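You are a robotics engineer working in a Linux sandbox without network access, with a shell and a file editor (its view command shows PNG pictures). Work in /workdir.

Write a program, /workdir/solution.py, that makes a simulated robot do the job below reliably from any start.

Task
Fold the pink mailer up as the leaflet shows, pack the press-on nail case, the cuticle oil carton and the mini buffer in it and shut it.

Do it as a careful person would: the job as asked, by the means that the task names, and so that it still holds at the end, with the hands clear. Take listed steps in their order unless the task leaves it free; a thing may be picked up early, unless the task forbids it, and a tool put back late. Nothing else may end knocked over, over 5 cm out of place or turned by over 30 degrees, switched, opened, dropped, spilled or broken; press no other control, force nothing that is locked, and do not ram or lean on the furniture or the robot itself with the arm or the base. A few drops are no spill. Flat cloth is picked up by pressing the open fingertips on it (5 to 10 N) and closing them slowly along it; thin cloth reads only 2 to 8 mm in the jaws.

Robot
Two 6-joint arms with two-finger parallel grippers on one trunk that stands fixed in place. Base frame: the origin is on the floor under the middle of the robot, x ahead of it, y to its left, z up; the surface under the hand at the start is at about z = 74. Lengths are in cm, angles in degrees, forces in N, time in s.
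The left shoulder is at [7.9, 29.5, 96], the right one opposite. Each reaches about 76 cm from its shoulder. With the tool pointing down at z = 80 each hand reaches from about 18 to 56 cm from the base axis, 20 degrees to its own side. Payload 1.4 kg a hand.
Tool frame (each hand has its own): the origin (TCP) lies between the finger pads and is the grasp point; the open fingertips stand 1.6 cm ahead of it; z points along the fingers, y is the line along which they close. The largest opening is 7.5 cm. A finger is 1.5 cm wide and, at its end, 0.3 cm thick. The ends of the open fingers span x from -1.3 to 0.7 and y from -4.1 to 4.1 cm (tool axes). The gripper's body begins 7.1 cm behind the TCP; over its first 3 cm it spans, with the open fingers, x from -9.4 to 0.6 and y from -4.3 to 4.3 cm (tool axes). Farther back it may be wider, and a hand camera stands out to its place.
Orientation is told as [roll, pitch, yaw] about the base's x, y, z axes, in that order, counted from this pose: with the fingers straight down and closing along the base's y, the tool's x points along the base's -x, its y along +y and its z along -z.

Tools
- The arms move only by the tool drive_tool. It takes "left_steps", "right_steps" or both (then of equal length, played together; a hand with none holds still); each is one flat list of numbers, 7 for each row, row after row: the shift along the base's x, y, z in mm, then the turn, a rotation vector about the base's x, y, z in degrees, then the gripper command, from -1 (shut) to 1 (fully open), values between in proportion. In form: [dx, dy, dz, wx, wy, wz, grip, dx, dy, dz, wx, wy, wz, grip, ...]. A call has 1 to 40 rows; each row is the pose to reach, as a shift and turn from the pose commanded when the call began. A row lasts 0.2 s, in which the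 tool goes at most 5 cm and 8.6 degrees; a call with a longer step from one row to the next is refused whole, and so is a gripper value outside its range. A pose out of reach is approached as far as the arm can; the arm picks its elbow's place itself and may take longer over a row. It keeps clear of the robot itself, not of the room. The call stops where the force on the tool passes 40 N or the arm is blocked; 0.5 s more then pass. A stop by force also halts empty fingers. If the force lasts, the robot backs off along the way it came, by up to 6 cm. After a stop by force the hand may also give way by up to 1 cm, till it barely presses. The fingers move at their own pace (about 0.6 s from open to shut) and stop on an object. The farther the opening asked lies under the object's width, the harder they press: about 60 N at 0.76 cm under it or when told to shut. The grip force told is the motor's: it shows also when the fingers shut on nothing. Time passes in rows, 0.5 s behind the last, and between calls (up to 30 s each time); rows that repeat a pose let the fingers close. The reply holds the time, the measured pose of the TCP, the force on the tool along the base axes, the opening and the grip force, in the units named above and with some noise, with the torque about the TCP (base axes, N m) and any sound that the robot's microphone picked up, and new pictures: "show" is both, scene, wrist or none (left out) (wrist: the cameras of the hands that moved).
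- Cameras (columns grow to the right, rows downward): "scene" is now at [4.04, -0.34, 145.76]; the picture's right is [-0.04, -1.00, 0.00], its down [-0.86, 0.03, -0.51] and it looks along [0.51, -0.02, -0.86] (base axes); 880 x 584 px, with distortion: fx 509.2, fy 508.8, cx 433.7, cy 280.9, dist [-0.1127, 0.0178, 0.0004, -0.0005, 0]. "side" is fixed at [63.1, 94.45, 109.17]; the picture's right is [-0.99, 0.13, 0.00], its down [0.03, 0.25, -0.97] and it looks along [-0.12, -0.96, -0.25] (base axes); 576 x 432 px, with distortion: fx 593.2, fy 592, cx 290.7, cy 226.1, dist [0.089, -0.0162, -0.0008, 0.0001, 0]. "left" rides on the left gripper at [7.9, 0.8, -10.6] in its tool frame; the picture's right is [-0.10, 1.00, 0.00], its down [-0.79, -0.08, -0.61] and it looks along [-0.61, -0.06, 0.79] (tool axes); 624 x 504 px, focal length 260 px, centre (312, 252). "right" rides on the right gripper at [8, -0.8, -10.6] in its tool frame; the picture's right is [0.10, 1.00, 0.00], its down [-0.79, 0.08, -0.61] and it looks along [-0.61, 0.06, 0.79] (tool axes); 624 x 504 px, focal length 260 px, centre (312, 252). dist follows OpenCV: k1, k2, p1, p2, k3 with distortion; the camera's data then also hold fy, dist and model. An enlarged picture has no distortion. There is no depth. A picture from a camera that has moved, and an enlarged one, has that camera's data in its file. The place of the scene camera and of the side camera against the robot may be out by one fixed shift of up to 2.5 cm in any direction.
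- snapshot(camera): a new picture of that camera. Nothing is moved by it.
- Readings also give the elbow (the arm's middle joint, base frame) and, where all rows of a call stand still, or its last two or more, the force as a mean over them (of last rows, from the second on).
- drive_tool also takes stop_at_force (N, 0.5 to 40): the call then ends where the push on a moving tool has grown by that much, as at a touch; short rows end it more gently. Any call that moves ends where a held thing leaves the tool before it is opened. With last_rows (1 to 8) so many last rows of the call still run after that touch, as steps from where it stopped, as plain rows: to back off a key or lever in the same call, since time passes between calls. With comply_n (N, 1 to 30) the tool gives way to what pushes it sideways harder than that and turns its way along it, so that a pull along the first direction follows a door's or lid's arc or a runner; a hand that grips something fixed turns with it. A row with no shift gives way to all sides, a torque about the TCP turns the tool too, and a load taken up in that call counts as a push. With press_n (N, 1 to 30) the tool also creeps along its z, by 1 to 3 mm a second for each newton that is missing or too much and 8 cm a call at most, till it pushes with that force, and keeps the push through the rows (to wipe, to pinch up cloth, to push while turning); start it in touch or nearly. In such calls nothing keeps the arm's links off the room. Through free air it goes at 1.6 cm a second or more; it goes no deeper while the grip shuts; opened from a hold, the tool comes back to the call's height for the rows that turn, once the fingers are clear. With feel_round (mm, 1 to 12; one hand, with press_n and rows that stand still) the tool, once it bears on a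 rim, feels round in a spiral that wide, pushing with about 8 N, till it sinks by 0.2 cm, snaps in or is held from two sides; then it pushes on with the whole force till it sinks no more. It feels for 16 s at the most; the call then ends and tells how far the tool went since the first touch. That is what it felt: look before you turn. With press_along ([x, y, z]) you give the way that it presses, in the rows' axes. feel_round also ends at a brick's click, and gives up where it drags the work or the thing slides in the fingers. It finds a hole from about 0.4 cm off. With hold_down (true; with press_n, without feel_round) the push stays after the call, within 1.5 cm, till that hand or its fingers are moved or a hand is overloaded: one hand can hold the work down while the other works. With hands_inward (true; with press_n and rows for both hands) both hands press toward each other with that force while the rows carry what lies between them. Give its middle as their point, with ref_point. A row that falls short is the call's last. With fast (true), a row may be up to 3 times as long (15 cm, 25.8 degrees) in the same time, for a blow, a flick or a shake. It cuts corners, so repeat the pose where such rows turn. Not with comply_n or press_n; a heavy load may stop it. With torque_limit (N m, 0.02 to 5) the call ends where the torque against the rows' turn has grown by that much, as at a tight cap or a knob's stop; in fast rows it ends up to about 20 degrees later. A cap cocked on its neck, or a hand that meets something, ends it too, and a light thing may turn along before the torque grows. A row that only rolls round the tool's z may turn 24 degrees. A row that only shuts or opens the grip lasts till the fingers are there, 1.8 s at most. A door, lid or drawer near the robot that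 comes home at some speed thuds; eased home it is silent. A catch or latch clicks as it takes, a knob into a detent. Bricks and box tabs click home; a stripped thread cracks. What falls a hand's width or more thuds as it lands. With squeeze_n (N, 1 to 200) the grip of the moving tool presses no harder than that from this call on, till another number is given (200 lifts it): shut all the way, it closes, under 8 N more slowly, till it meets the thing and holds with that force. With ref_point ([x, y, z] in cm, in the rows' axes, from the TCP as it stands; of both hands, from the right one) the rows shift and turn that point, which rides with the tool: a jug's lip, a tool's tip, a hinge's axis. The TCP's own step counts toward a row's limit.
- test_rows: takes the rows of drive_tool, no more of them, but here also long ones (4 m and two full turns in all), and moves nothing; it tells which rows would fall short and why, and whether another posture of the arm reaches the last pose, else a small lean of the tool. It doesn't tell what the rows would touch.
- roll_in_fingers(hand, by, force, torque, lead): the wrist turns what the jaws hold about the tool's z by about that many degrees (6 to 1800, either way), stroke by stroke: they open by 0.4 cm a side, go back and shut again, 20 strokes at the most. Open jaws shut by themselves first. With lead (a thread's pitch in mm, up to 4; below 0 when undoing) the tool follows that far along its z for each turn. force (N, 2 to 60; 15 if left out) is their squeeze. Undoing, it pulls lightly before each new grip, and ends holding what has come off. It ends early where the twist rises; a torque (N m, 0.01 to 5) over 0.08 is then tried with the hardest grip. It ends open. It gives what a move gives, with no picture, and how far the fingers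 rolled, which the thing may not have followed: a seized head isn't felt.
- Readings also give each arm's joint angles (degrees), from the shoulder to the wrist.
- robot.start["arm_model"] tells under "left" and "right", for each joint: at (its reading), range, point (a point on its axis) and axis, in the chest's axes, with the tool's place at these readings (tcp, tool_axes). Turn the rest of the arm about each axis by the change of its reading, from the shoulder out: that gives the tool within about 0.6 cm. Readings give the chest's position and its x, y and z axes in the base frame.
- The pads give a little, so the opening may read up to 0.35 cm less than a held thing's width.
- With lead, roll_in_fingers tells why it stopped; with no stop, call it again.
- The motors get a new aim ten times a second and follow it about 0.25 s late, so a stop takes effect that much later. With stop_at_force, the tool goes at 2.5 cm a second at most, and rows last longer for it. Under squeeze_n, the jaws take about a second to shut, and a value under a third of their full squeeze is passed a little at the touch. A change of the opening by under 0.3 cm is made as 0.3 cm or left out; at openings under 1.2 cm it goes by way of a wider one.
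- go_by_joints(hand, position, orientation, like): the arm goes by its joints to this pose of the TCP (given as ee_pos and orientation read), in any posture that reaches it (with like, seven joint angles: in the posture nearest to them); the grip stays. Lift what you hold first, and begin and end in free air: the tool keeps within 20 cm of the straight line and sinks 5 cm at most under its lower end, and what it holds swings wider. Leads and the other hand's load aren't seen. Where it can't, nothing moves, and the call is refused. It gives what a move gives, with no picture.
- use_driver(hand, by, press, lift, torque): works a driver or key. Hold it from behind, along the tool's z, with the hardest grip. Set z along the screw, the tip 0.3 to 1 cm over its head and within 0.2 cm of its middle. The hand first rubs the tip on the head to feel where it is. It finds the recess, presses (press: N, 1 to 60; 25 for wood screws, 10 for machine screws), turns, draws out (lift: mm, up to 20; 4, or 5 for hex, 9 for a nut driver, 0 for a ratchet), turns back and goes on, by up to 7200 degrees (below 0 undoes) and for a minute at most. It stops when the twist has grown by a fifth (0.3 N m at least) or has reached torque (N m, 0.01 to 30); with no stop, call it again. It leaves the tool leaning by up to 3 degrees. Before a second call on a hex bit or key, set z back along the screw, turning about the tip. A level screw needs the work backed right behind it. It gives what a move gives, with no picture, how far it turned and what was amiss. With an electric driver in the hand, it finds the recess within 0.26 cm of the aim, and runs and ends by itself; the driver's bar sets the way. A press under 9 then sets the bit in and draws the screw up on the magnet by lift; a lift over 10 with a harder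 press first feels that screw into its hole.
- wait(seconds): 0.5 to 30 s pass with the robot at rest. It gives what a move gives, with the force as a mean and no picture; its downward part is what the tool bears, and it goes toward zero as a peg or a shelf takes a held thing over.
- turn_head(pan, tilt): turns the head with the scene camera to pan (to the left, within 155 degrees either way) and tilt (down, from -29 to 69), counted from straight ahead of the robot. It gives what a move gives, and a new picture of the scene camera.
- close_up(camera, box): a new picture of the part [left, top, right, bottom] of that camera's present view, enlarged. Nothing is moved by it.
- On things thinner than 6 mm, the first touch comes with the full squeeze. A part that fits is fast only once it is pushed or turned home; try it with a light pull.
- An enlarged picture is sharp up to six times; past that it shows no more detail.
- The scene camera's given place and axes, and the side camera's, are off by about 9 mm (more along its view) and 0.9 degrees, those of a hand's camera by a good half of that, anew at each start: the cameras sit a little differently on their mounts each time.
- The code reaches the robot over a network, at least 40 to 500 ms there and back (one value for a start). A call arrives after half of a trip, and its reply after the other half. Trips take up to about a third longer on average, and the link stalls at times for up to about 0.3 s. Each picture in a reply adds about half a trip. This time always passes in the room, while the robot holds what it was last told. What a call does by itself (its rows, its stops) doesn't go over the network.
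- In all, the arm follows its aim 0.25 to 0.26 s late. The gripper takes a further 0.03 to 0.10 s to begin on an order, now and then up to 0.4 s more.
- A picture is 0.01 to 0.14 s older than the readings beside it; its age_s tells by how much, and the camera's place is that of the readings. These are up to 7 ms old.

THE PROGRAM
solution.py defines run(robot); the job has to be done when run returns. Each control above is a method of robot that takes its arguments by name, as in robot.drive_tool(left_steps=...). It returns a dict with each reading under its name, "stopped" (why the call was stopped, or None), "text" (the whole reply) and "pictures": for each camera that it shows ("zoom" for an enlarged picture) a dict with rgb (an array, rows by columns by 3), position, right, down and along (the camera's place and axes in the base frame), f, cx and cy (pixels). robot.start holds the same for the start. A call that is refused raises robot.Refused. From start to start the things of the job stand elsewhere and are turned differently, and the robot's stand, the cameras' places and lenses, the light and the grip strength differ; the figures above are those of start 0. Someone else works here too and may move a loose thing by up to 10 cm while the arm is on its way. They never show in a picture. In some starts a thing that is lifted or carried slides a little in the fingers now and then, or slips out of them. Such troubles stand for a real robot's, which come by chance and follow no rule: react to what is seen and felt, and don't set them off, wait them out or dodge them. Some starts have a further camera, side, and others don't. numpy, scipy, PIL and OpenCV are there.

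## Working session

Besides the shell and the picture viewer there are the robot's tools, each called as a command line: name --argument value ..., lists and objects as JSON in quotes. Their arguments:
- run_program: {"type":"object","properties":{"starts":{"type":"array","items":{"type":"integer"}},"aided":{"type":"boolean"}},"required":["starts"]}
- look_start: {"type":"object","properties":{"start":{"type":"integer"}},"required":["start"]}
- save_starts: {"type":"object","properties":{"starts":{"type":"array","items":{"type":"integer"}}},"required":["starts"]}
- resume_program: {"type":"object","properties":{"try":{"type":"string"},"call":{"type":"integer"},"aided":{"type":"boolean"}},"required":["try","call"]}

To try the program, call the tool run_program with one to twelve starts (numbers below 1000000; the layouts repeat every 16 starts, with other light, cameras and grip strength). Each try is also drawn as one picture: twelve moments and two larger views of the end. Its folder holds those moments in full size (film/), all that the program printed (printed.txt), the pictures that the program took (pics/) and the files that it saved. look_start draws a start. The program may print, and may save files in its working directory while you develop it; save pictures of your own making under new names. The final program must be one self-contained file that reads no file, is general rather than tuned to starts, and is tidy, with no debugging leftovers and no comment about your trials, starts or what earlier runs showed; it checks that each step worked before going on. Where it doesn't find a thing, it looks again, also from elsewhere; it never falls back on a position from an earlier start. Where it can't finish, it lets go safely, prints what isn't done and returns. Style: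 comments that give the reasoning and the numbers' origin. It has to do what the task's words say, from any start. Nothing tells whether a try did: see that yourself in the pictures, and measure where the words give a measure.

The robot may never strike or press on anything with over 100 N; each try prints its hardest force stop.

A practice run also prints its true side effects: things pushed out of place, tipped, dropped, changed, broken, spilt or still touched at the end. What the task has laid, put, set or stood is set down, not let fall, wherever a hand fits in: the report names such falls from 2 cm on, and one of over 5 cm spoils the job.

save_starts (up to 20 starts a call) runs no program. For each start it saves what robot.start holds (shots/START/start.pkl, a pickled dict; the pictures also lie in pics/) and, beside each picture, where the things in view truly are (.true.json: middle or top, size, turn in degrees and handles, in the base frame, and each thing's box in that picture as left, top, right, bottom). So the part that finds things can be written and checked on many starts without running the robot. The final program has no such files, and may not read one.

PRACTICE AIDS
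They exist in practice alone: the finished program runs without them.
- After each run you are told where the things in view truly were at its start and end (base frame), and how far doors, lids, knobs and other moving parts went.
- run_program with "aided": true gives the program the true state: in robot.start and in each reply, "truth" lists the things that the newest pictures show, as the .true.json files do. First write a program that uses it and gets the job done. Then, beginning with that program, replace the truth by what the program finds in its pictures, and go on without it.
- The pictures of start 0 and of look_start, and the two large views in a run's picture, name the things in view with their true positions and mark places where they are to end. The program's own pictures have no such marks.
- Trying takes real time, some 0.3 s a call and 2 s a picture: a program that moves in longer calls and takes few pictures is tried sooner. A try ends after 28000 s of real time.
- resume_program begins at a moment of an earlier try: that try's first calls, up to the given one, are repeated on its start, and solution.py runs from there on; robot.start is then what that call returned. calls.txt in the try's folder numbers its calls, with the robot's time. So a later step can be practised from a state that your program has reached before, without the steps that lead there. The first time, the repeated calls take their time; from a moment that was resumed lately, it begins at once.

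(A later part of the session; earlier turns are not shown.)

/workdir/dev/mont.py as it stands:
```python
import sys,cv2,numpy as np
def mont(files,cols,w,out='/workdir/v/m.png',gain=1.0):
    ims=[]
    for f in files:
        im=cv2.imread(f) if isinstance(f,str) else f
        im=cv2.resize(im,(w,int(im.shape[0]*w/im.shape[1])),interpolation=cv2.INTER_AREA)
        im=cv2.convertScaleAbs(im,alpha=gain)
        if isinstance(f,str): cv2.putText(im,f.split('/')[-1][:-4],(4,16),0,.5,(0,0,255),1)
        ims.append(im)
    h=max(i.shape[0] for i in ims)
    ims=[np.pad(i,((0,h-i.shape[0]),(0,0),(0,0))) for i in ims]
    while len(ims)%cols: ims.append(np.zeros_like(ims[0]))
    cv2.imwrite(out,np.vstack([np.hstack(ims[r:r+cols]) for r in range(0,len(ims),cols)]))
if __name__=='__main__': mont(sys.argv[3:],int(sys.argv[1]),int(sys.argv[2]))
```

```bash
cd /workdir/src && cat k_pack.py && cat l_job.py
```

```text
# ---------------------------------------------------------------- packing

# Place and turn in the mailer, or their mirror image. They leave room for the fingers, the tuck flap and the wings.
PLACES = {CASE: (-2.6, 1.8, 0), CARTON: (-1.5, -2.9, 0), BUFFER: (5.7, 0.7, 90)}
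SOFT_GRIP = 6
SNUG = 1.0  # just over the floor the carton is moved up to the case, for the tuck flap comes down 1.1 cm inside the front wall


class Packer(Folder):
    """Moving the goods from the tray into the mailer."""

    def __init__(self, robot):
        super().__init__(robot)
        self.packed = {}

    def find_goods(self):
        """Survey the table, and find each of the goods that are still to be packed closely."""
        self.survey()
        view, tray = self.head_view(gaze=self.gaze), self.space.things[TRAY]
        self.space.things = {TRAY: tray}
        for name in GOODS:
            with suppress(Failed):
                if name not in self.packed:
                    thing, view = self.search(Thing(name, tray.centre + TRAY_FLOOR * UP, 0), view if self.gaze == GAZES[0] else None)
                    around = thing.centre + 10 * vec(list(product((-1, 1), (-1, 1), (0,))))
                    self.space.things[name] = find(self.head_view(around), self.wood, thing, 2)[0]

    def uncover_tray(self):
        """Slide the mailer to where its lid hides less of the tray, and look again."""
        places = [self.mailer, *Slides(self.space, self.mailer).stands(FOR_PACKING)]
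        goal = min(places, key=lambda state: self.hidden(state) + apart(state.pose, self.mailer.pose) / 150)
        if goal is not self.mailer:
            self.slide_to(goal)
            self.find_goods()

    def spot(self, name, view, thing, radius, turn=12):
        """A thing where a hand's view shows it, or None. Glare may leave little of the carton, which will do if that is in its place."""
        seen, score = find(view, self.wood_for(name), thing, radius, turn)
        least = 0.06 if thing.name == CARTON and radius < 5 else 0.25
        return seen if score > least + 0.1 * norm(seen.centre - thing.centre) / radius else None

    def look_at(self, name, thing, radius):
        """Put a hand's pose right by where its camera shows a thing."""
        hand, view = self.hands[name], self.hand_view(name)
        seen = self.spot(name, view, thing, radius)
        if seen:
            turn = rot(UP, np.clip(thing.yaw - seen.yaw, -8, 8))
            hand.shift, hand.turn = hand.shift + thing.centre - view.pivot - turn @ (seen.centre - view.pivot), turn @ hand.turn
        return bool(seen)

    def in_hand(self, name, thing, p, R):
        """Where a held thing would be if the hand were back at a pose. So a grip off its middle shows, and so does a slide."""
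        hand, view = self.hands[name], self.hand_view(name)
        view.turn, view.shift = R @ hand.pose[1].T, p - hand.pose[0]
        if np.abs(hand.opening - thing.size[1:]).min() > 0.7:
            raise Failed(f'the {thing.name} has left the jaws')
        return self.spot(name, view, thing, 2.5, 1) or thing

    def look_in(self, name):
        """Find one of the goods in the mailer, whose walls hide it from the head. It is packed if the lid's flaps pass it."""
        hand = self.prepare([look_in()], []).hand
        view = self.look(hand)
        view.keep_to(vec([self.mailer.at(u, v, 6.3) for u, v in product((-9, 9), (-5.7, 5.7))]))
        view.pink -= 0.15  # the light from the card tints all that lies in it
        thing = self.spot(hand, view, Thing(name, self.mailer.at(0, 0, CARD), 0), 9, 90)
        if not thing:
            raise Failed(f'the {name} is not to be seen')
        u, v, _ = self.mailer.local(thing.corners()).T
        self.space.things.pop(name, None)
        if self.mailer.gap('base', thing.centre) < 0.5 and ((np.abs(u).max() < 8.6 and v.min() > -4.2) or not self.can_pick(thing)):
            self.packed[name] = self.mailer.local(thing.centre)
        return thing

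    def drag_tray(self, goal, turn=0):
        """Fingertips pull the tray by its floor. Shut, they keep its turn by pulling from ahead of its middle; open, they can turn it."""
        tray = self.space.things[TRAY]
        spots, heading = vec(list(product((-5, -2.5, 0, 2.5, 5), np.arange(-8, 8.1, 4 / 3)))), (unit(goal - tray.centre) @ tray.R)[:2]
        askew = np.abs(spots @ (-heading[1], heading[0])) - 0.3 * spots @ heading

        def path(turn):
            return [tray.moved(tray.centre + k * (goal - tray.centre), tray.yaw + k * turn) for k in np.linspace(0, 1, 5)]
        best = np.argsort(askew)[:22]
        plan = self.prepare([press_on(spots[best], 10, path(0), tray, cost=askew[best] / 6 + 0.4 + abs(turn) / 20),
                             press_on(list(product((-2.5, 0, 2.5), (-4.5, -3, 0, 3, 4.5))), 10, path(turn), tray, WIDE)], [])
        if not self.look_at(plan.hand, tray, 3):
            raise Failed('the tray is not where it was')
        steps = plan.steps(self.mailer)
        self.touch_down(plan.hand, *steps[1:3])
        self.rig.move(plan.hand, steps[3:], stride=1.2)
        self.held = plan
        self.find_goods()

    def can_pick(self, thing):
        plan = choose(self.space, self.mailer, [pick_and_put(thing)], [])
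        return plan and plan.room > 0.8

    def fetch_tray(self, name, radius):
        """Draw the tray no farther than brings one of the goods within a radius of a shoulder."""
        things, table = self.space.things, self.space.table
        tray, thing = things[TRAY], things[name]

        def cost(shift):
            X = np.concatenate([tray.underside() + k * shift for k in (0.5, 1)])
            room = min(table.map.read(table.free, X).min(), table.map.read(table.inside, X).min() + 1,
                       *[self.mailer.gap(panel, X + UP).min() - 5 for panel in PANELS])
            reach = min(norm((thing.centre + shift - foot)[:2]) for foot in FOOT.values())
            return norm(shift) + 4 * max(reach - radius, 0) + 20 * max(1 - room, 0)
        shift = min(vec(list(product(range(-30, 11, 2), range(-20, 21, 2), (0,)))), key=cost)
        if norm(shift) < 2 or tray.gap(thing.centre) > 0:
            raise Failed(f'no hand gets at the {name}')
        self.drag_tray(tray.centre + shift)

    def tray_error(self):
        """The tray's place at the beginning, and the turn that would set it as it was then."""
        return self.tray_home.centre, wrap(self.tray_home.yaw - self.space.things[TRAY].yaw, 180)

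    def tray_is_home(self):
        return not self.tray_home or (norm(self.tray_home.centre - self.space.things[TRAY].centre) < 2.7 and abs(self.tray_error()[1]) < 24)

    def goals_for(self, name):
        u, v, yaw = PLACES[name]
        sides = [np.sign(self.packed[CASE][0] * PLACES[CASE][0])] if CASE in self.packed else (1, -1)
        return [(side * u, v, yaw + half) for side in sides for half in (0, 180)]

    def lower(self, name, step, offsets, push):
        """Come down to a pose by way of offsets from it. Friction sends the hand sideways as it sets off, so it is put right at each."""
        hand = self.hands[name]
        self.rig.move(name, [Step(step.p + offsets[0], step.R)], stride=0.8)
        for offset in offsets[1:]:
            lack = np.clip(step.p + offset - hand.pose[0], (-1.4, -1.4, -4), 1.4)
            self.rig.go(name, hand.aim[0] + lack, push=-push * UP * (offset is offsets[-1]), stride=0.4)

    def pick(self, plan, thing):
        """Gives the pose in which the jaws closed."""
        rig, hand, steps = self.rig, self.hands[plan.hand], plan.steps(self.mailer)
        seen = self.look_at(hand.name, thing, 3)
        rig.move(hand.name, steps[1:2], stride=1.5)
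        if not self.look_at(hand.name, thing, 2 if seen else 3):
            raise Failed(f'the {thing.name} is not where it was')
        self.lower(hand.name, steps[2], [2.3 * UP, 1.8 * UP, ZERO], 3)
        if self.feel(hand.name, thing.centre[2], 1.0) < -1.3:
            raise Failed(f'a finger came down on the {thing.name}')
        rig.go(hand.name, hand.aim[0] + (steps[3].p[2] + 0.1 - hand.aim[0][2]) * UP)
        rig.go(hand.name, jaws=0, squeeze_n=SOFT_GRIP, rest=4)
        if np.abs(hand.opening - thing.size[1:]).min() > 0.7:
            raise Failed(f'the jaws missed the {thing.name}')
        p, R = hand.pose
        self.space.things.pop(thing.name, None)
        self.space.loads[hand.name] = (thing.underside() - p) @ R
        rig.go(hand.name, p + 2.8 * UP, stride=0.8)
        return p, R

    def put(self, plan, thing, p, R):
        hand, steps = self.hands[plan.hand], plan.steps(self.mailer)
        # It stays low until it is beside the mailer, so that it would not fall far.
        beside = self.mailer.at(19 * np.sign(self.mailer.local(p)[0]), -1, steps[5].p[2] - TABLE)
        if self.space.room(hand.name, beside[None], steps[4].R[None], hand.opening, self.mailer)[0] > 1 and norm(p - self.mailer.centre) > 22:
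            self.travel(hand.name, beside, steps[4].R)
        self.travel(hand.name, steps[4].p, steps[4].R)
        self.look(hand.name)
        off = (self.in_hand(hand.name, thing, p, R).centre - p) @ R - (thing.centre - steps[3].p) @ steps[3].R
        step = Step(steps[6].p - steps[6].R @ (off * (1, 0, 1)), steps[6].R)
        self.rig.go(hand.name, step.p + 7.2 * UP, step.R)
        self.set_down(hand.name, step, SNUG * self.mailer.v * (thing.name == CARTON))

    def set_down(self, name, step, aside=ZERO):
        """Lower what a hand holds until it bears on what is under it, and only then let go."""
        rig, hand = self.rig, self.hands[name]
        self.lower(name, step, [3.2 * UP, 2.2 * UP] + [0.8 * UP, 0.7 * UP + aside] * bool(aside.any()) + [aside], 2.5)
        if hand.pose[0][2] > step.p[2] + 2.3:
            raise Failed('what the hand holds has caught on something')
        rig.go(name, jaws=hand.opening + 1.0, push=-1.5 * UP, rest=2)
        self.space.loads = {}
        rig.go(name, hand.aim[0] + 8 * UP, stride=1)

    def pack(self, name):
        self.find_goods()
        if name not in self.space.things:
            self.uncover_tray()
        thing = self.space.things.get(name)
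        if not thing or self.mailer.gap('base', thing.centre) < 0.5:
            thing = self.look_in(name)
        if name in self.packed:
            return
        way = pick_and_put(thing, self.goals_for(name))
        if self.mailer.gap('base', thing.centre) > 0.5:
            if not self.can_pick(thing):
                return self.fetch_tray(name, 49)
            if best_stand(self.space, self.mailer, FOR_PACKING, [({}, [way], [])])[0] < -2:
                return self.fetch_tray(name, 44)
            self.stand(FOR_PACKING, [({}, [way], [])])
        plan = self.prepare([way], [])
        p, R = self.pick(plan, thing)
        try:
            self.put(plan, thing, p, R)
        except Failed:
            if self.space.loads and self.hands[plan.hand].opening > 1:
                self.travel(plan.hand, p + 3.2 * UP, R)
                self.set_down(plan.hand, Step(p, R))
            raise
        self.look_in(name)


# ---------------------------------------------------------------- the job

# The arms are short and their wrists turn little, so each stage has its own best place and turn for the base (x, y, yaw).
FOR_WING = {'R': (36, -12, -135), 'L': (32, -11, -88)}
FOR_WALLS, FOR_SIDES, FOR_PACKING, FOR_LID = (38, -12, -135), (41, -11, -84), (37, -9, -90), (39, -5, -158)
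FOR_REFOLD = {'wingR': (33, -13, -128), 'wingL': (36, -16, -88)}
UPRIGHT_WING, TURNED_EAR = 80, 74
FRONT_ENOUGH = 149  # after less the front wall leans out, and its ears then stand too high for the side walls to roll over them
RIDGE = 9.2         # where the top of a side wall is highest until its tabs are home
TRIES = 7
EARS = ('fearR', 'bearR', 'fearL', 'bearL')
HOLDS = {'L': [AT_EAR], 'R': [AT_SIDE]}


def wing_sweeps(name, rest):
    """A finger that fits under a low wing may lack the reach to fold it right over. Then it first raises it for a better one."""
    return [sweep_over(name, 168, 10.6, rest)] + [sweep_over(name, 85, 10.6, rest, 1.3)] * (rest < 35)


def wing_works(mailer, side):
    name, holds = 'wing' + side, [ON_LID[side]]
    rest = mailer.angle[name]
    return ([({}, [flip_up(name, 12)], holds)] * (rest < 7)
            + [({name: angle}, wing_sweeps(name, angle), holds) for angle in {max(rest, 14), max(rest, 40)}])


def side_works(side):
    ears = dict.fromkeys(EARS, 90)
    return [(ears, [roll_over(side)], HOLDS[side]), ({**ears, **dict.fromkeys(wall_creases(side), 90)}, [press_top(side, RIDGE, 14)], [])]


def side_doubts(side):
    return {'outer' + side: 24, 'inner' + side: 24, 'back': 10, 'front': 4}


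def front_works(rest):
    """While the wall is lifted, the base has to be held near it or it tilts. Then that hand makes way for the wall."""
    angles = {'back': 78, 'lid': -55, 'front': rest}
    return ([(angles, [sweep_over('front', 100, 19, rest, rocked=rest < ROCK)], [AFTER_ROCKING if rest < ROCK else BY_FRONT])] * (rest < 30)
            + [({**angles, 'front': max(rest, 45)}, [sweep_over('front', FRONT_BEND, 19, 45)], [ON_BASE])])


class Job(Packer):
    """The steps of the leaflet. The wings are bent first, because they are the only handles that the flat blank has."""

    def __init__(self, robot):
        super().__init__(robot)
        self.clicks, self.presses = dict.fromkeys(SIGN, 0), dict.fromkeys(SIGN, 0)
        self.flips, self.front_bends, self.twists = dict.fromkeys(SIGN, 0), [], 0
        self.caught = self.trouble = None
        self.tidying = [('put the tray back', self.tray_is_home, lambda: self.drag_tray(*self.tray_error()), {})]

    def raise_wing(self):
        """The blank is hard to turn before it has a handle, so the wing that has more room as it lies comes first."""
        def task(side):
            return (*FOR_WING[side][:2], FOR_WING[side][2] if handles(self.mailer) else self.mailer.yaw), wing_works(self.mailer, side)

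        def merit(side):
            return best_stand(self.space, self.mailer, *task(side))[0] + 0.1 * (side == 'L') + self.mailer.angle['wing' + side]
        sides = [side for side in SIGN if self.mailer.angle['wing' + side] <= UPRIGHT_WING]
        side = sides[0] if len(sides) == 1 else max(sides, key=merit)
        name = 'wing' + side
        self.stand(*task(side))
        for _ in range(2):
            if self.mailer.angle[name] < 7:
                self.flips[side] += 1
                self.flip(name, [ON_LID[side]], (9, 11, 13, 15)[self.flips[side] % 4])
        if self.mailer.angle[name] >= 7:
            self.sweep(name, wing_sweeps(name, self.mailer.angle[name]), [ON_LID[side]])

    def raise_back(self):
        self.stand(FOR_WALLS, [({}, Z_FOLDS, [BY_BACK])] + front_works(0))
        self.back_wall()
        self.survey(back=15, lid=15, bearR=6, bearL=6)

    def raise_front(self):
        self.stand(FOR_WALLS, front_works(self.mailer.angle['front']))
        upright = self.mailer.angle['front'] >= 30
        bend = self.sweep('front', *front_works(self.mailer.angle['front'])[0][1:], most=14)
        self.front_bends += [bend] * upright

    def front_stands(self):
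        """The ears may stop the wall short of the full bend. Then it gains by a second bending, and hardly by a third."""
        return self.mailer.angle['front'] > (66 if max(self.front_bends, default=0) > FRONT_ENOUGH else max(66, 114 - 16 * len(self.front_bends)))

    def turn_ear(self, name):
        """The place is chosen for the ears that are still to come too, which saves sliding."""
        later = [ear for ear in EARS if self.mailer.angle[ear] <= TURNED_EAR]
        self.stand(FOR_SIDES, [(dict.fromkeys(later[:k], 90), [swing_in(ear)], [AT_FRONT]) for k, ear in enumerate(later)] + side_works('L')[:1])
        before = self.mailer.angle[name]
        self.swing(name, [AT_FRONT])
        if self.mailer.angle[name] < min(before + 15, 60):
            raise Cramped('the ear did not turn from there')

    def close_side(self, side):
        clicks = self.rig.clicks
        try:
            if self.mailer.stands(side):
                self.presses[side] += 1
                if self.presses[side] > 1:
                    self.squeeze_wall(side)
                self.press_tabs(side, RIDGE + (0.3, 0, -0.3)[self.presses[side] % 3], min(12 + 4 * self.presses[side], HARDEST))
            else:
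                self.presses[side] = 0
                self.stand(FOR_SIDES, side_works(side), 0.9)
                self.side_wall(side, HOLDS[side])
        finally:
            self.clicks[side] += self.rig.clicks - clicks
        self.survey(**side_doubts(side))
        if self.clicks[side] > 1:
            self.mailer = self.mailer.but(**dict.fromkeys(wall_creases(side), 90)).settled()

    def square_wing(self, name):
        """A wing that leans inward is in the tuck flap's way, and one that leans outward catches on the side wall."""
        if self.mailer.angle[name] > 94:
            self.stand(self.mailer.pose, [({}, EASE_WING[name], ON_BOX)])
            self.twist(EASE_WING[name], **{name: 90})
        else:
            self.stand(FOR_REFOLD[name], [({}, [refold(name)], ON_BOX)])
            self.refold_wing(name)
        self.caught = None
        self.survey(**{name: 8})

    def bend_tuck(self):
        """This also opens the lid, if it is half shut."""
        self.stand(FOR_LID, [({}, BEND_TUCK, ON_BOX), ({'lid': -49, 'tuck': 80}, [tuck_in()], ON_BOX)])
        self.twist(BEND_TUCK, tuck=76, lid=np.interp(self.mailer.angle['lid'], (-60, 0), (-49, -28)))
        self.twists += 1

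    def tucked(self):
        return self.mailer.angle['lid'] > max(55, 160 - self.mailer.angle['tuck'])

    def close_lid(self):
        self.twists = 0
        try:
            if self.tucked():
                self.stand(FOR_LID, [({}, [press_lid()], [])])
                self.press_again(HARDEST)
            else:
                self.stand(FOR_LID, [({}, [tuck_in()], ON_BOX)])
                self.shut(21)
        except Failed as trouble:
            self.mailer = self.mailer.but(tuck=min(self.mailer.angle['tuck'], 98))
            self.caught = min(EASE_WING, key=self.mailer.angle.get) if isinstance(trouble, Jammed) else None
            raise
        self.survey(lid=25, tuck=20)

    def stages(self):
        """Lists of steps. A step is a name, whether it is done, the work, and the creases in doubt if that breaks off."""
        def side_wall(side):
            # Each of its two tabs clicks as it goes home.
            return ('roll the side walls in', lambda: self.mailer.stands(side) and (self.clicks[side] > 1 or self.presses[side] > 2),
                    partial(self.close_side, side), side_doubts(side))

        def wings(least, most):
            return [('set the wings square', lambda name=name: self.tucked() or (least < self.mailer.angle[name] < most and name != self.caught),
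                     partial(self.square_wing, name), {'lid': 10, name: 10}) for name in EASE_WING]
        yield [('find the mailer', lambda: self.mailer is not None, self.survey, {})]
        yield [('bend the wings', lambda some=some: some(self.mailer.angle['wing' + side] > UPRIGHT_WING for side in SIGN),
                self.raise_wing, {'wingR': 26, 'wingL': 26}) for some in (any, all)]
        yield [('raise the back wall', lambda: self.mailer.angle['back'] > 52, self.raise_back, {'back': 20, 'lid': 20, 'wingR': 10})]
        yield [('raise the front wall', self.front_stands, self.raise_front, {'front': 26, 'fearR': 11, 'fearL': 11})]
        yield [('turn the ears in', lambda ear=ear: self.mailer.angle[ear] > TURNED_EAR or self.mailer.stands('L'),
                partial(self.turn_ear, ear), {'back': 10, ear: 24}) for ear in EARS] + [side_wall('L')]
        yield [side_wall(side) for side in 'LR']
        yield [('pack the ' + name, lambda name=name: name in self.packed, partial(self.pack, name), {}) for name in GOODS]
        yield self.tidying
        yield from ([step] for step in wings(85, 97))
        # A finger slides off a flap that stands at much less than a right angle, instead of laying it over.
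        yield [('shut the lid', lambda: self.tucked() or self.mailer.angle['lid'] < 8, self.bend_tuck, {'lid': 30, 'tuck': 20}), *wings(81, 100),
               ('bend the tuck flap', lambda: self.tucked() or self.mailer.angle['tuck'] > 77 - 6 * self.twists, self.bend_tuck, {'lid': 22, 'tuck': 25}),
               ('shut the lid', lambda: self.tucked() and self.mailer.angle['lid'] > 83, self.close_lid, {'lid': 30, 'tuck': 20})]

    def recover(self, creases):
        for side in SIGN:
            if self.presses[side] and self.clicks[side] < 2:
                creases = {**side_doubts(side), **creases}
        for _ in range(3):
            try:
                self.back_off()
                self.space.things = {name: thing for name, thing in self.space.things.items() if name == TRAY}
                self.survey(**creases)
                return
            except Failed as trouble:
                print(f'While getting clear: {trouble}.')
                creases = {'back': 10, 'lid': 15, **creases}

    def attempt(self, text, work, creases):
        """After any trouble, get clear and look at everything again. A place that is cramped, or brings the same trouble twice, is shunned."""
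        try:
            work()
        except Failed as trouble:
            print(f'Trying to {text}: {trouble}.')
            if self.mailer and (isinstance(trouble, Cramped) or str(trouble) == self.trouble):
                self.space.cramped.append(self.mailer.pose)
            self.trouble = str(trouble)
            self.recover(creases)
        else:
            self.space.cramped, self.trouble = [], None

    def finish(self, stage):
        """Work at the first step that is not done, for a later look may show that an earlier one has failed."""
        tries = [0] * len(stage)
        while True:
            k = next((k for k, (_, done, *_) in enumerate(stage) if not done()), None)
            if k is None or tries[k] == TRIES:
                return [] if k is None else stage[k:]
            tries[k] += 1
            self.attempt(stage[k][0], *stage[k][2:])

    def do(self):
        """Each stage rests on those before it, but none on the tidying, which is also seen to at the very end."""
        stages = list(self.stages())
        for k, stage in enumerate(stages):
            left = self.finish(stage)
            if left and stage is not self.tidying:
                left += [step for later in stages[k + 1:] if later is not self.tidying for step in later]
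                break
        left += self.finish(self.tidying)
        if left:
            self.recover({})
            print('Not done: ' + ', '.join(dict.fromkeys(text for text, *_ in left)) + '.')
        else:
            print('The mailer is folded, packed and shut.')


def run(robot):
    Job(robot).do()
```

```bash
cd /workdir/src && ./lg 137_start70 450 700 | cut -c1-400
```

```text
455 stock front~90/89 back~90/89 outerR~90/90 {topR=81 innerR=99 x=40.7 y=-17.5 yaw=-97}
== 455 pack the press-on nail case 1527s
458 stock 
462 goods tray[-24.3 25.3 0]72 case[-18.5 23.4 0.4]71 true[-18.7 23.6 0.4]72 t0 carton[-25.3 25.6 0.4]71 true[-25.5 25.9 0.4]72 t0 buffer[-30.6 27.1 0
462 PLAN press_on 2.4 l [-5 -1.3] z[0.2 0.5 -0.9] x[-1 0.3 0]
464 look_at True 0.5
472 stock 
476 goods tray[-27.4 11.5 0]71 case[-21.5 9.3 0.4]72 true[-21.7 9.3 0.4]72 t0 carton[-28.3 11.3 0.4]72 true[-28.5 11.5 0.4]72 t0 buffer[-33.5 13.1 0.4
== 476 pack the press-on nail case 1572s
478 stock 
482 goods tray[-27.4 11.5 0]71 case[-21.5 9.3 0.4]72 true[-21.7 9.3 0.4]72 t0 carton[-28.3 11.4 0.4]72 true[-28.5 11.5 0.4]72 t0 buffer[-33.5 13.1 0.4
482 PLAN pick_and_put 1.5 l [0 -16 -2.6 1.8 180] z[0.5 0.2 -0.8] x[-0.9 0.1 -0.5]
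484 look_at True 0.3
486 look_at True 0.2
496 in_hand [-0.5 -0.3 0]
502 PLAN look_in 2.5 r [0 0] z[0 0 -1] x[1 0 0]
505 look_in case[-3.1 1.6 0.3]-2 true[-3.2 1.5 0.3]-2 t0 True
== 505 pack the cuticle oil carton 1637s
508 stock 
511 goods tray[-27.1 11.6 0]71 carton[-28.2 11.6 0.4]72 true[-28.5 11.7 0.4]72 t0 buffer[-33.5 13.2 0.4]71 true[-33.9 13.5 0.4]72 t0
511 SLIDE [40.5 -18 -96.3] [37 -9 -100] [6.5 -8.6] front
513 look r 0.4 front~90/89 
517 grip front 0.21
523 stock {x=37.0 y=-8.8 yaw=-102}
523 PLAN pick_and_put 2.0 l [0 16 -1.5 -2.9 180] z[0.5 -0.2 -0.8] x[-0.9 -0.1 -0.5]
525 look_at True 0.4
527 look_at True 0.7
537 in_hand [0.6 0.1 0]
545 PLAN look_in 2.5 r [0 0] z[0 0 -1] x[1 0 0]
548 look_in carton[0.8 -2.9 0.3]0 true[0.1 -2.8 0.2]0 t0 True
== 548 pack the mini buffer 1744s
551 stock 
553 goods tray[-20.3 14.5 0]76 buffer[-26.8 15.5 0.4]76 true[-27.2 15.8 0.4]77 t0
553 PLAN pick_and_put 1.8 l [0 16 5.7 0.7 270] z[0.2 0.5 -0.8] x[0.1 -0.9 -0.5]
555 look_at True 0.2
557 look_at True 0.2
567 in_hand [-0.3 0.1 0]
573 PLAN look_in 2.5 r [0 0] z[0 0 -1] x[1 -0 0]
Trying to pack the mini buffer: the mini buffer is not to be seen.
585 stock 
== 585 pack the mini buffer 1826s
587 stock 
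589 goods tray[-20.6 14.4 0]76 buffer[5.5 1.7 0.4]81 true[5.5 1.2 1.2]81 t14
589 PLAN look_in 2.5 r [0 0] z[0 0 -1] x[1 0 0]
Trying to pack the mini buffer: the mini buffer is not to be seen.
600 stock 
== 600 pack the mini buffer 1851s
602 stock 
604 goods tray[-20.6 14.4 0]76 buffer[5.5 1.5 0.4]82 true[5.5 1.2 1.2]81 t14
604 PLAN look_in 2.5 r [0 0] z[0 0 -1] x[1 0 0]
Trying to pack the mini buffer: the mini buffer is not to be seen.
615 stock 
== 615 pack the mini buffer 1876s
617 stock 
619 goods tray[-20.6 14.4 0]76 buffer[5.6 1.7 0.4]81 true[5.5 1.2 1.2]81 t14
619 PLAN look_in 2.5 r [0 0] z[0 0 -1] x[1 -0 0]
Trying to pack the mini buffer: the mini buffer is not to be seen.
630 stock 
== 630 pack the mini buffer 1900s
632 stock 
634 goods tray[-20.6 14.4 0]76 buffer[5.5 1.8 0.4]81 true[5.5 1.2 1.2]81 t14
634 PLAN look_in 2.5 r [0 0] z[0 0 -1] x[1 -0 0]
Trying to pack the mini buffer: the mini buffer is not to be seen.
645 stock 
== 645 pack the mini buffer 1924s
647 stock 
649 goods tray[-20.6 14.4 0]76 buffer[5.5 1.3 0.4]82 true[5.5 1.2 1.2]81 t14
649 PLAN look_in 2.5 r [0 0] z[0 0 -1] x[1 0 0]
Trying to pack the mini buffer: the mini buffer is not to be seen.
660 stock 
== 660 put the tray back 1949s
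660 PLAN press_on 2.5 l [-5 -0] z[0.1 0.5 -0.9] x[-1 0.2 0]
662 look_at True 0.3
670 stock 
672 goods tray[-18.4 29.6 0]77 buffer[5.5 1.3 0.4]82 true[5.5 1.2 1.2]81 t14
674 stock 
Not done: pack the mini buffer, set the wings square, shut the lid, bend the tuck flap.
```

```bash
cd /workdir/src && ./lg 137_start77 570 950 | cut -c1-330
```

```text
576 stock front~90/89 back~90/89 outerR~90/90 {back=89 fearR=90 topR=80 innerR=99 y=-9.9}
== 576 pack the press-on nail case 2110s
578 stock 
582 goods tray[-26.6 19.5 0]-83 case[-20.6 20.1 0.4]-83 true[-20.9 20 0.4]-83 t0 carton[-27.7 19.2 0.4]-82 true[-28 19.1 0.4]-83 t0 buffer[-33.2 18.5 
582 PLAN pick_and_put 1.5 l [9.8 -16 -2.6 1.8 180] z[0.5 0.2 -0.8] x[-0.9 0.1 -0.5]
584 look_at True 0.3
586 look_at True 0.1
Trying to pack the press-on nail case: the jaws missed the press-on nail case.
600 stock 
== 600 pack the press-on nail case 2149s
602 stock 
606 goods tray[-25.4 19.6 0]-83 case[-17.7 20.5 0.4]-82 true[-18 20.6 0.4]-82 t0 carton[-26.7 19.4 0.4]-82 true[-27.1 19.3 0.4]-82 t0 buffer[-32.2 18.
606 PLAN press_on 2.1 l [-5 8] z[-0 0.3 -1] x[-1 -0.1 0]
608 look_at True 0.3
616 stock 
620 goods tray[-29.9 17.2 0]-83 case[-22.5 17.8 0.4]-82 true[-22.8 17.7 0.4]-82 t0 carton[-31.4 16.5 0.4]-83 true[-31.9 16.5 0.4]-82 t0 buffer[-36.9 1
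== 620 pack the press-on nail case 2185s
622 stock 
626 goods tray[-29.9 17.1 0]-83 case[-22.5 17.8 0.4]-82 true[-22.8 17.7 0.4]-82 t0 carton[-31.4 16.5 0.4]-83 true[-31.9 16.5 0.4]-82 t0 buffer[-36.9 1
626 PLAN pick_and_put 1.5 l [0 -16 -2.6 1.8 180] z[0.5 0.2 -0.8] x[-0.9 0.1 -0.5]
628 look_at True 0.3
630 look_at True 0.3
Trying to pack the press-on nail case: the press-on nail case has left the jaws.
649 stock 
== 649 pack the press-on nail case 2237s
651 stock 
655 goods tray[-29.6 14.9 0]76 case[-22.4 13 0.4]76 true[-22.7 12.9 0.4]76 t0 carton[-31.1 15.1 0.4]76 true[-31.5 15 0.4]76 t0 buffer[-36.5 16.4 0.4]7
655 PLAN pick_and_put 1.5 l [0 -16 -2.6 1.8 180] z[0.5 0.2 -0.8] x[-0.9 0.1 -0.5]
657 look_at True 0.1
659 look_at True 0.3
Trying to pack the press-on nail case: the press-on nail case has left the jaws.
678 stock 
== 678 pack the press-on nail case 2293s
680 stock 
684 goods tray[-19.3 7.3 0]6 case[-18.4 0.1 0.4]5 true[-18.6 0 0.4]6 t0 carton[-19.3 8.5 0.4]5 true[-19.6 8.5 0.4]5 t0 buffer[-19.8 14.1 0.4]5 true[-2
684 SLIDE [40.2 -10.1 -97.1] [37 -12 -90] [-4 -8.6] front
686 look l 0.7 front~90/89 
690 grip front 0.22
696 stock {front=90 x=37.7 y=-11.4 yaw=-89}
696 PLAN pick_and_put 1.5 l [0 -16 -2.6 1.8 180] z[0.5 0.2 -0.8] x[-0.9 0.1 -0.5]
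698 look_at True 0.3
700 look_at True 0.1
709 in_hand [0 0 0]
715 PLAN look_in 2.5 r [0 0] z[0 0 -1] x[1 0 0]
Trying to pack the press-on nail case: the press-on nail case is not to be seen.
727 stock 
== 727 pack the press-on nail case 2399s
729 stock 
733 goods tray[-18 12 0]-0 case[-17.4 5.4 0.4]-4 true[-17.5 5.6 0.4]-5 t0 carton[-17.7 13.5 0.4]-0 true[-17.8 13.8 0.4]-1 t0 buffer[-17.7 18.7 0.4]-0 
733 PLAN pick_and_put 1.5 l [0 -16 -2.6 1.8 180] z[0.5 0.2 -0.8] x[-0.9 0.1 -0.5]
735 look_at True 0.2
737 look_at True 0.1
746 in_hand [1.1 0.2 0]
752 PLAN look_in 2.5 r [0 0] z[0 0 -1] x[1 0 0]
755 look_in case[-1.7 2.2 0.3]-1 true[-1.7 2 0.3]0 t0 True
== 755 pack the cuticle oil carton 2457s
758 stock 
761 goods tray[-17.8 12 0]-0 carton[-17.7 13.5 0.4]-0 true[-17.8 13.8 0.4]-1 t0 buffer[-17.7 18.8 0.4]-0 true[-17.8 19 0.4]-1 t0
761 PLAN pick_and_put 2.0 l [0 16 -1.5 -2.9 180] z[0.5 -0.2 -0.8] x[-0.9 -0.1 -0.5]
763 look_at True 0.2
765 look_at True 0.3
775 in_hand [-0.1 0.9 0]
783 PLAN look_in 2.5 r [0 0] z[0 0 -1] x[1 0 0]
786 look_in carton[-1.5 -2.6 0.3]1 true[-1.5 -2.8 0.2]1 t0 True
== 786 pack the mini buffer 2531s
789 stock 
791 goods tray[-17.9 11.9 0]-0 buffer[-17.8 18.6 0.4]-0 true[-17.8 18.9 0.4]-1 t0
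791 PLAN pick_and_put 1.8 l [-14 16 5.7 0.7 270] z[0.2 0.5 -0.8] x[0.1 -0.9 -0.5]
793 look_at True 0.1
795 look_at True 0.3
805 in_hand [0.6 0.1 0]
811 PLAN look_in 2.5 r [0 0] z[0 0 -1] x[1 0 0]
814 look_in buffer[5 0.8 0.3]-88 true[5 0.6 0.3]-89 t0 True
== 814 put the tray back 2601s
814 PLAN press_on 0.9 l [0 -4.5] z[0.3 0.4 -0.9] x[-0.4 -0.7 -0.5]
817 look_at True 0.4
825 stock 
826 goods tray[-28.4 27.3 0]-42
== 826 put the tray back 2636s
826 PLAN press_on 2.5 l [0 -4.5] z[0.3 0.4 -0.9] x[-0.4 -0.7 -0.5]
828 look_at True 0.7
836 stock 
837 goods tray[-27.6 27.6 0]-51
== 837 put the tray back 2662s
837 PLAN press_on 2.5 l [2.5 0] z[0.4 0.2 -0.9] x[-0.8 -0.4 -0.5]
839 look_at True 0.4
847 stock 
848 goods tray[-27.1 25.2 0]-60
== 848 put the tray back 2688s
848 PLAN press_on 2.5 l [2.5 0] z[0.3 0.4 -0.9] x[-0.4 -0.7 -0.5]
850 look_at True 0.0
858 stock 
859 goods tray[-27.9 24.4 0]-68
== 859 bend the tuck flap 2712s
859 SLIDE [37.7 -11.8 -89.8] [37 -3 -150] [4 -8.6] front
861 look r 0.6 front~90/90 
864 grip front 0.22
870 stock {x=35.5 y=-4.0 yaw=-150}
870 PLAN carry 0.5 r| l
877 look r 0.3 lid~-71/-70 tuck~0/0 
881 grip tuck 0.22
891 measure r 0.6 lid~-56/-57 tuck~81/80 {lid=-57 tuck=80}
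== 891 shut the lid 2849s
893 SLIDE [35.5 -4.3 -151.9] [37 -6 -160] [4 -8.6] front
895 look l 0.3 front~90/89 
899 grip front 0.22
905 stock {y=-5.3 yaw=-159}
905 PLAN tuck_in 1.3 r| l
912 look r 0.2 lid~-58/-59 tuck~82/80 
915-919 follow tuck 135/139 [-4.4 7.2 -1.4] {back=91 lid=-63 tuck=139}
921 measure r 0.3 lid~-61/-63 tuck~141/139 
921-928 follow lid 40/40 tuck 140/145 [5.4 6.4 0.7] {lid=40 tuck=145}
932 measure r 0.7 lid~42/40 tuck~143/144 {x=36.2}
932-936 follow lid 71/70 tuck 127/133 [5.3 7.8 4] {lid=70 tuck=133}
947 stock lid~92/91 tuck~94/88 {lid=91 tuck=88}
The mailer is folded, packed and shut.
```

```bash
cd /workdir/runs/137_start70; ls | grep -E "view05[6-9]|fit05[6-9]"; ls pics | awk -F_ '$1>=555 && $1<=600' | tr '\n' ' '; cd /workdir/src; ./tt2 137_start70 557 577 | cut -c1-260
```

```text
fit0566.jpg
fit0576.jpg
fit0585h.jpg
fit0587h.jpg
fit0589h.jpg
fit0591.jpg
view0566l.pkl
view0567l.pkl
view0576r.pkl
view0584h.pkl
view0585h.pkl
view0586h.pkl
view0587h.pkl
view0588h.pkl
view0589h.pkl
view0591r.pkl
view0599h.pkl
555_zoom.json 555_zoom.png 556_zoom.json 556_zoom.png 558_right.json 558_right.png 567_scene.json 567_scene.png 568_zoom.json 568_zoom.png 570_left.json 570_left.png 572_left.json 572_left.png 581_left.json 581_left.png 582_left.json 582_left.png 594_right.json 594_right.png 596_scene.json 596_scene.png 597_zoom.json 597_zoom.png 598_scene.json 598_scene.png 599_zoom.json 599_zoom.png 558 l [-26.7 15.5 3.4] [-0 -0 -0.2] [-0 -0 0] F[1 -0 3] o5.21
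559 l [-26.8 15.5 2.8] [-0 -0 -0.3] [-0 -0 -0] F[1 0 3] o5.21
560 l [-26.8 14.5 0.5] [0 0.9 0.2] [2 -0 -0] p[0 0 -3] F[-0 -3 8] o5.21
561 l [-26.9 14.5 0.8] [0.1 0.9 0.2] [2 -0 -0] F[0 -2 3] o5.21
562 l [-26.8 14.7 0.9] [-0 0.7 0.1] [1 -0 -0] F[0 2 0] o2.07
563 l [-26.9 14.3 3] [0.1 0.4 0.8] [1 -0 -0] F[1 8 -3] o2.07
564 l [-18.7 -0.4 3.9] [0.1 0.2 0.3] [0 0 0] F[-1 6 -2] o2.07
565 l [5.6 0.7 8.7] [0.1 0 0.2] [-0 -0 0] F[-6 -6 -0] o2.07
568 l [5.6 -0.3 7.9] [0.1 -0.1 0.5] [0 -0 0] F[5 6 -2] o2.07
569 l [5.7 -0.4 4.4] [-0 0 -0.1] [-0 -0 -0] F[1 1 4] o2.07
570 l [5.7 -0.4 3.4] [-0 0.1 -0.1] [-0 0 -0] F[-1 -1 3] o2.07
571 l [6 -0 1.8] [-0.3 -0.3 -0.8] [-1 1 -0] p[0 0 -2] F[-2 -1 8] o2.09
572 l [5.7 -0.1 1.1] [-0.1 -0.2 -0.1] [-1 0 -0] p[0 0 -2] F[-1 -2 6] o3.08
573 l [5.3 -0.5 8.2] [0.4 0.2 0.8] [0 -1 -0] F[-1 0 -4] o3.1
574 l [-53.8 -8.9 37.4] [-0.1 -0 0] [-0 -0 1] F[-2 4 6] o7.5
575 r [-0.1 -0 11.8] [0.1 0 0.2] [-1 0 -0] F[-0 -1 1] o7.49
577 r [-0.1 0 11.8] [0.1 0 0.2] [-1 0 -0] F[0 0 2] o7.49
```

```bash
cd /workdir/runs/137_start77; ls pics | awk -F_ '$1>=580 && $1<=735' | tr '\n' ' '; cd /workdir/src; ./tt2 137_start77 584 600 | cut -c1-260;  ./tt2 137_start77 628 650 | cut -c1-260; ./tt2 137_start77 657 680 | cut -c1-260; ./tt2 137_start77 698 718 | cut -c1-260
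```

```text
588_right.json 588_right.png 589_zoom.json 589_zoom.png 590_right.json 590_right.png 596_right.json 596_right.png 619_scene.json 619_scene.png 620_zoom.json 620_zoom.png 621_scene.json 621_scene.png 622_zoom.json 622_zoom.png 623_scene.json 623_scene.png 624_zoom.json 624_zoom.png 625_zoom.json 625_zoom.png 626_zoom.json 626_zoom.png 628_left.json 628_left.png 630_left.json 630_left.png 643_scene.json 643_scene.png 644_zoom.json 644_zoom.png 645_scene.json 645_scene.png 646_zoom.json 646_zoom.png 647_scene.json 647_scene.png 648_zoom.json 648_zoom.png 649_zoom.json 649_zoom.png 650_zoom.json 650_zoom.png 652_left.json 652_left.png 659_scene.json 659_scene.png 660_zoom.json 660_zoom.png 661_scene.json 661_scene.png 662_zoom.json 662_zoom.png 663_zoom.json 663_zoom.png 664_zoom.json 664_zoom.png 665_scene.json 665_scene.png 666_zoom.json 666_zoom.png 667_scene.json 667_scene.png 668_zoom.json 668_zoom.png 669_zoom.json 669_zoom.png 670_zoom.json 670_zoom.png 672_left.json 672_left.png 674_left.json 674_left.png 683_left.json 683_left.png 684_left.json 684_left.png 692_scene.json 692_scene.png 693_zoom.json 693_zoom.png 694_scene.json 694_scene.png 695_zoom.json 695_zoom.png 696_scene.json 696_scene.png 697_zoom.json 697_zoom.png 698_zoom.json 698_zoom.png 699_zoom.json 699_zoom.png 701_left.json 701_left.png 703_left.json 703_left.png 712_left.json 712_left.png 713_left.json 713_left.png 721_scene.json 721_scene.png 722_zoom.json 722_zoom.png 723_scene.json 723_scene.png 724_zoom.json 724_zoom.png 725_scene.json 725_scene.png 726_zoom.json 726_zoom.png 727_zoom.json 727_zoom.png 728_zoom.json 728_zoom.png 730_left.json 730_left.png 585 l [-20.6 20.2 4.8] [0.1 -0.2 -0.7] [-0 0 -1] F[0 1 3] o7.51
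587 l [-20.5 20.6 4.8] [-0.1 -0.5 -0.9] [-1 1 -0] F[2 8 0] o7.51
588 l [-20.5 19.7 2.7] [-0.1 -0.1 -0.3] [-0 0 0] F[3 10 -1] o7.51
589 l [-20.7 19.8 1.3] [0.1 0.2 -0] [0 0 0] p[0 0 -3] F[-3 -13 6] o7.51
590 l [-20.5 20.3 2.1] [-0.2 -0.4 -0.6] [-1 1 0] F[-2 -11 -0] o7.51
591 l [-20.5 20.6 2.4] [-0.2 -0.6 -0.9] [-1 0 0] F[-1 -4 1] o0.0
592 l [-20.5 20.6 2.4] [-0.2 -0.6 -0.9] [-1 0 0] F[-1 -4 -0] o0.0
593 l [-20.6 20.6 2.7] [0.1 -0 -0.3] [0 0 0] F[-1 -6 -1] o0.0
594 l [-20.6 20.8 3.1] [0.1 -0.1 -0.4] [-0 -0 0] F[-1 -7 -3] o0.0
595 l [-20.6 20.8 3.1] [0 -0.1 -0.4] [-0 0 0] F[-2 -6 -3] o3.0
596 l [-21.3 17.2 8.6] [0 -0.1 0.4] [0 0 0] F[3 11 -0] o3.0
597 l [-21.4 17 13.7] [0 0.2 0.9] [1 -0 0] F[0 -0 -5] o3.0
598 l [-54.4 -8.3 38] [-0.3 -0.1 -0.6] [-0 0 0] F[-1 3 4] o7.51
629 l [-22.5 18 3.8] [0 -0.2 -0.3] [-0 -0 -1] F[1 1 3] o7.51
631 l [-22.7 18 3.1] [0.2 -0.2 0.1] [-0 -0 -0] F[2 6 -1] o7.51
632 l [-22.4 18 3] [0.1 -0.4 -0.1] [-0 -0 -0] F[3 10 -0] o7.51
633 l [-22.7 17 0.6] [0.3 0.4 0.2] [1 -0 -1] p[0 0 -3] F[-1 -4 6] o7.51
634 l [-22.7 17 0.8] [0.3 0.4 0.2] [1 -0 -1] F[-1 -6 3] o7.51
635 l [-22.5 17.5 1] [0.2 -0 0.1] [0 0 -1] F[-2 -2 2] o5.48
636 l [-22.9 16.8 1.7] [0.4 0.6 2.1] [2 -1 -0] F[-1 1 -6] o5.48
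637 l [-18.4 -0.3 4.3] [0.2 -0.3 0.2] [0 1 -0] F[1 6 -2] o0.0
638 l [-2.8 1.8 8.9] [0.2 -0 0.4] [0 -0 -1] F[-4 -6 1] o0.0
641 l [-3.1 1.9 8.8] [0.2 -0 0.3] [0 -0 -1] F[-5 -5 1] o0.0
642 l [-3.2 2.2 8.8] [0.1 -0.3 -0] [-0 0 -0] F[-1 -1 2] o0.0
643 l [-3.3 2.3 8.8] [0.1 -0.1 -0] [-0 -0 -0] F[1 0 3] o0.0
644 l [-3.2 2.4 8.9] [0.1 -0.2 -0.1] [-0 0 -1] F[-0 -1 3] o7.51
645 l [-6.7 0.8 14.4] [-0 -0.2 0.3] [0 0 0] F[5 5 1] o7.51
646 l [-6.8 0.7 16.8] [0.1 0.1 0.5] [1 -0 0] F[-0 -1 -4] o7.51
647 l [-54.6 -8.3 37.3] [-0.1 -0.1 0.1] [0 0 -1] F[1 0 -5] o7.51
658 l [-22.3 13.1 3.7] [-0 -0.1 -0.3] [-0 0 0] F[1 1 2] o7.51
660 l [-22.2 13.2 3.6] [-0.2 -0.3 -0.3] [-0 0 0] F[1 2 1] o7.51
661 l [-22.4 12.8 2.6] [-0.1 -0.1 -0.2] [-0 0 0] F[-0 1 3] o7.51
662 l [-22.6 12.2 0.7] [0 0.6 0.1] [1 -0 0] p[0 0 -3] F[0 -5 6] o7.51
663 l [-22.5 12.3 0.9] [0 0.5 0.1] [1 -0 0] F[1 -1 -0] o7.51
664 l [-22.6 12.3 0.9] [0.1 0.5 0.1] [1 -0 0] F[1 -1 -1] o5.48
665 l [-22.8 11.1 2] [0.2 1.2 1.7] [3 -0 1] F[2 5 -4] o5.51
666 l [-18.4 -0.5 4.4] [0.2 -0.1 0.2] [-0 0 0] F[1 7 -3] o3.44
667 l [-2.4 2 9.4] [-0.2 -0.2 -0.2] [-0 0 -0] F[-0 0 3] o0.0
670 l [-2.5 2 9.4] [-0.2 -0.2 -0.2] [-0 0 -0] F[-1 1 3] o0.0
671 l [-2.5 2.1 9.5] [-0 -0.1 -0.1] [0 0 -1] F[-5 -6 1] o0.0
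672 l [-2.5 2.1 9.5] [0 -0 -0] [-0 -0 -0] F[-6 -7 0] o0.0
673 l [-2.4 2.3 9.7] [-0 -0.1 -0.1] [-0 0 -0] F[-7 -8 -0] o7.51
674 l [-5.9 0.6 15.2] [-0.1 -0.1 0.2] [0 -0 0] F[5 6 1] o7.51
675 l [-6 0.4 17.8] [0.1 0.2 0.4] [1 -0 0] F[-0 -2 -4] o7.51
676 l [-54.7 -8.5 37.6] [-0.1 0.1 -0.2] [-0 -0 -1] F[1 0 -4] o7.51
699 l [-20.1 5.1 3.3] [0.4 -0.1 0.1] [0 -0 -1] F[-1 2 2] o7.51
701 l [-20 5.3 3.2] [0.2 -0.3 0.1] [-0 -0 -1] F[1 0 4] o7.51
702 l [-19.9 5.2 2.7] [0.3 -0.5 0.1] [-0 -0 -1] F[-1 2 3] o7.51
703 l [-20.3 4.3 0.8] [0.8 0.2 0.3] [1 -1 -1] p[0 0 -3] F[-1 0 8] o7.47
704 l [-20.2 4.4 0.8] [0.7 0.1 0.2] [1 -1 -1] F[-2 -1 5] o7.47
705 l [-19.9 4.7 0.9] [0.5 -0.1 0.2] [0 -1 -1] F[-0 1 2] o5.51
706 l [-20.4 4.3 2.6] [0.5 0.3 1.1] [1 -2 -0] F[1 -1 -6] o5.51
707 l [-3 2 9.1] [0.4 -0.2 0.2] [0 -0 -1] F[-7 -4 -0] o1.52
710 l [-2.9 2.3 8.9] [0.1 -0.4 -0.2] [-0 0 -1] F[-0 1 3] o0.0
711 l [-3 2.1 4.7] [0.2 -0.3 -0] [-0 -0 -1] F[1 1 4] o0.0
712 l [-2.8 1.9 3.7] [0.3 -0.4 -0.1] [0 -0 -1] F[0 0 3] o0.0
713 l [-3.6 1.1 0.6] [1.1 0.3 0.7] [1 -2 -1] p[0 0 -2] F[-1 0 5] o0.0
714 l [-3.4 1.5 0.8] [0.9 -0.1 0.6] [0 -1 -1] p[0 0 -2] F[-3 -1 4] o1.0
715 l [-3.1 1.8 8.6] [0.6 -0.3 0.8] [0 -1 -1] F[-1 -0 -4] o1.0
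716 l [-56.8 1 37.6] [-0 0.2 -0.2] [0 -0 -1] F[1 1 -3] o7.51
717 r [0.1 -0.2 11.8] [-0.1 0.2 0.1] [-0 0 -0] F[1 -2 2] o7.47
```

```bash
cd /workdir/runs/137_start70; python3 /workdir/dev/mont.py 3 620 pics/581_left.png pics/582_left.png pics/594_right.png pics/596_scene.png pics/597_zoom.png fit0591.jpg
```

```text
(no output)
```

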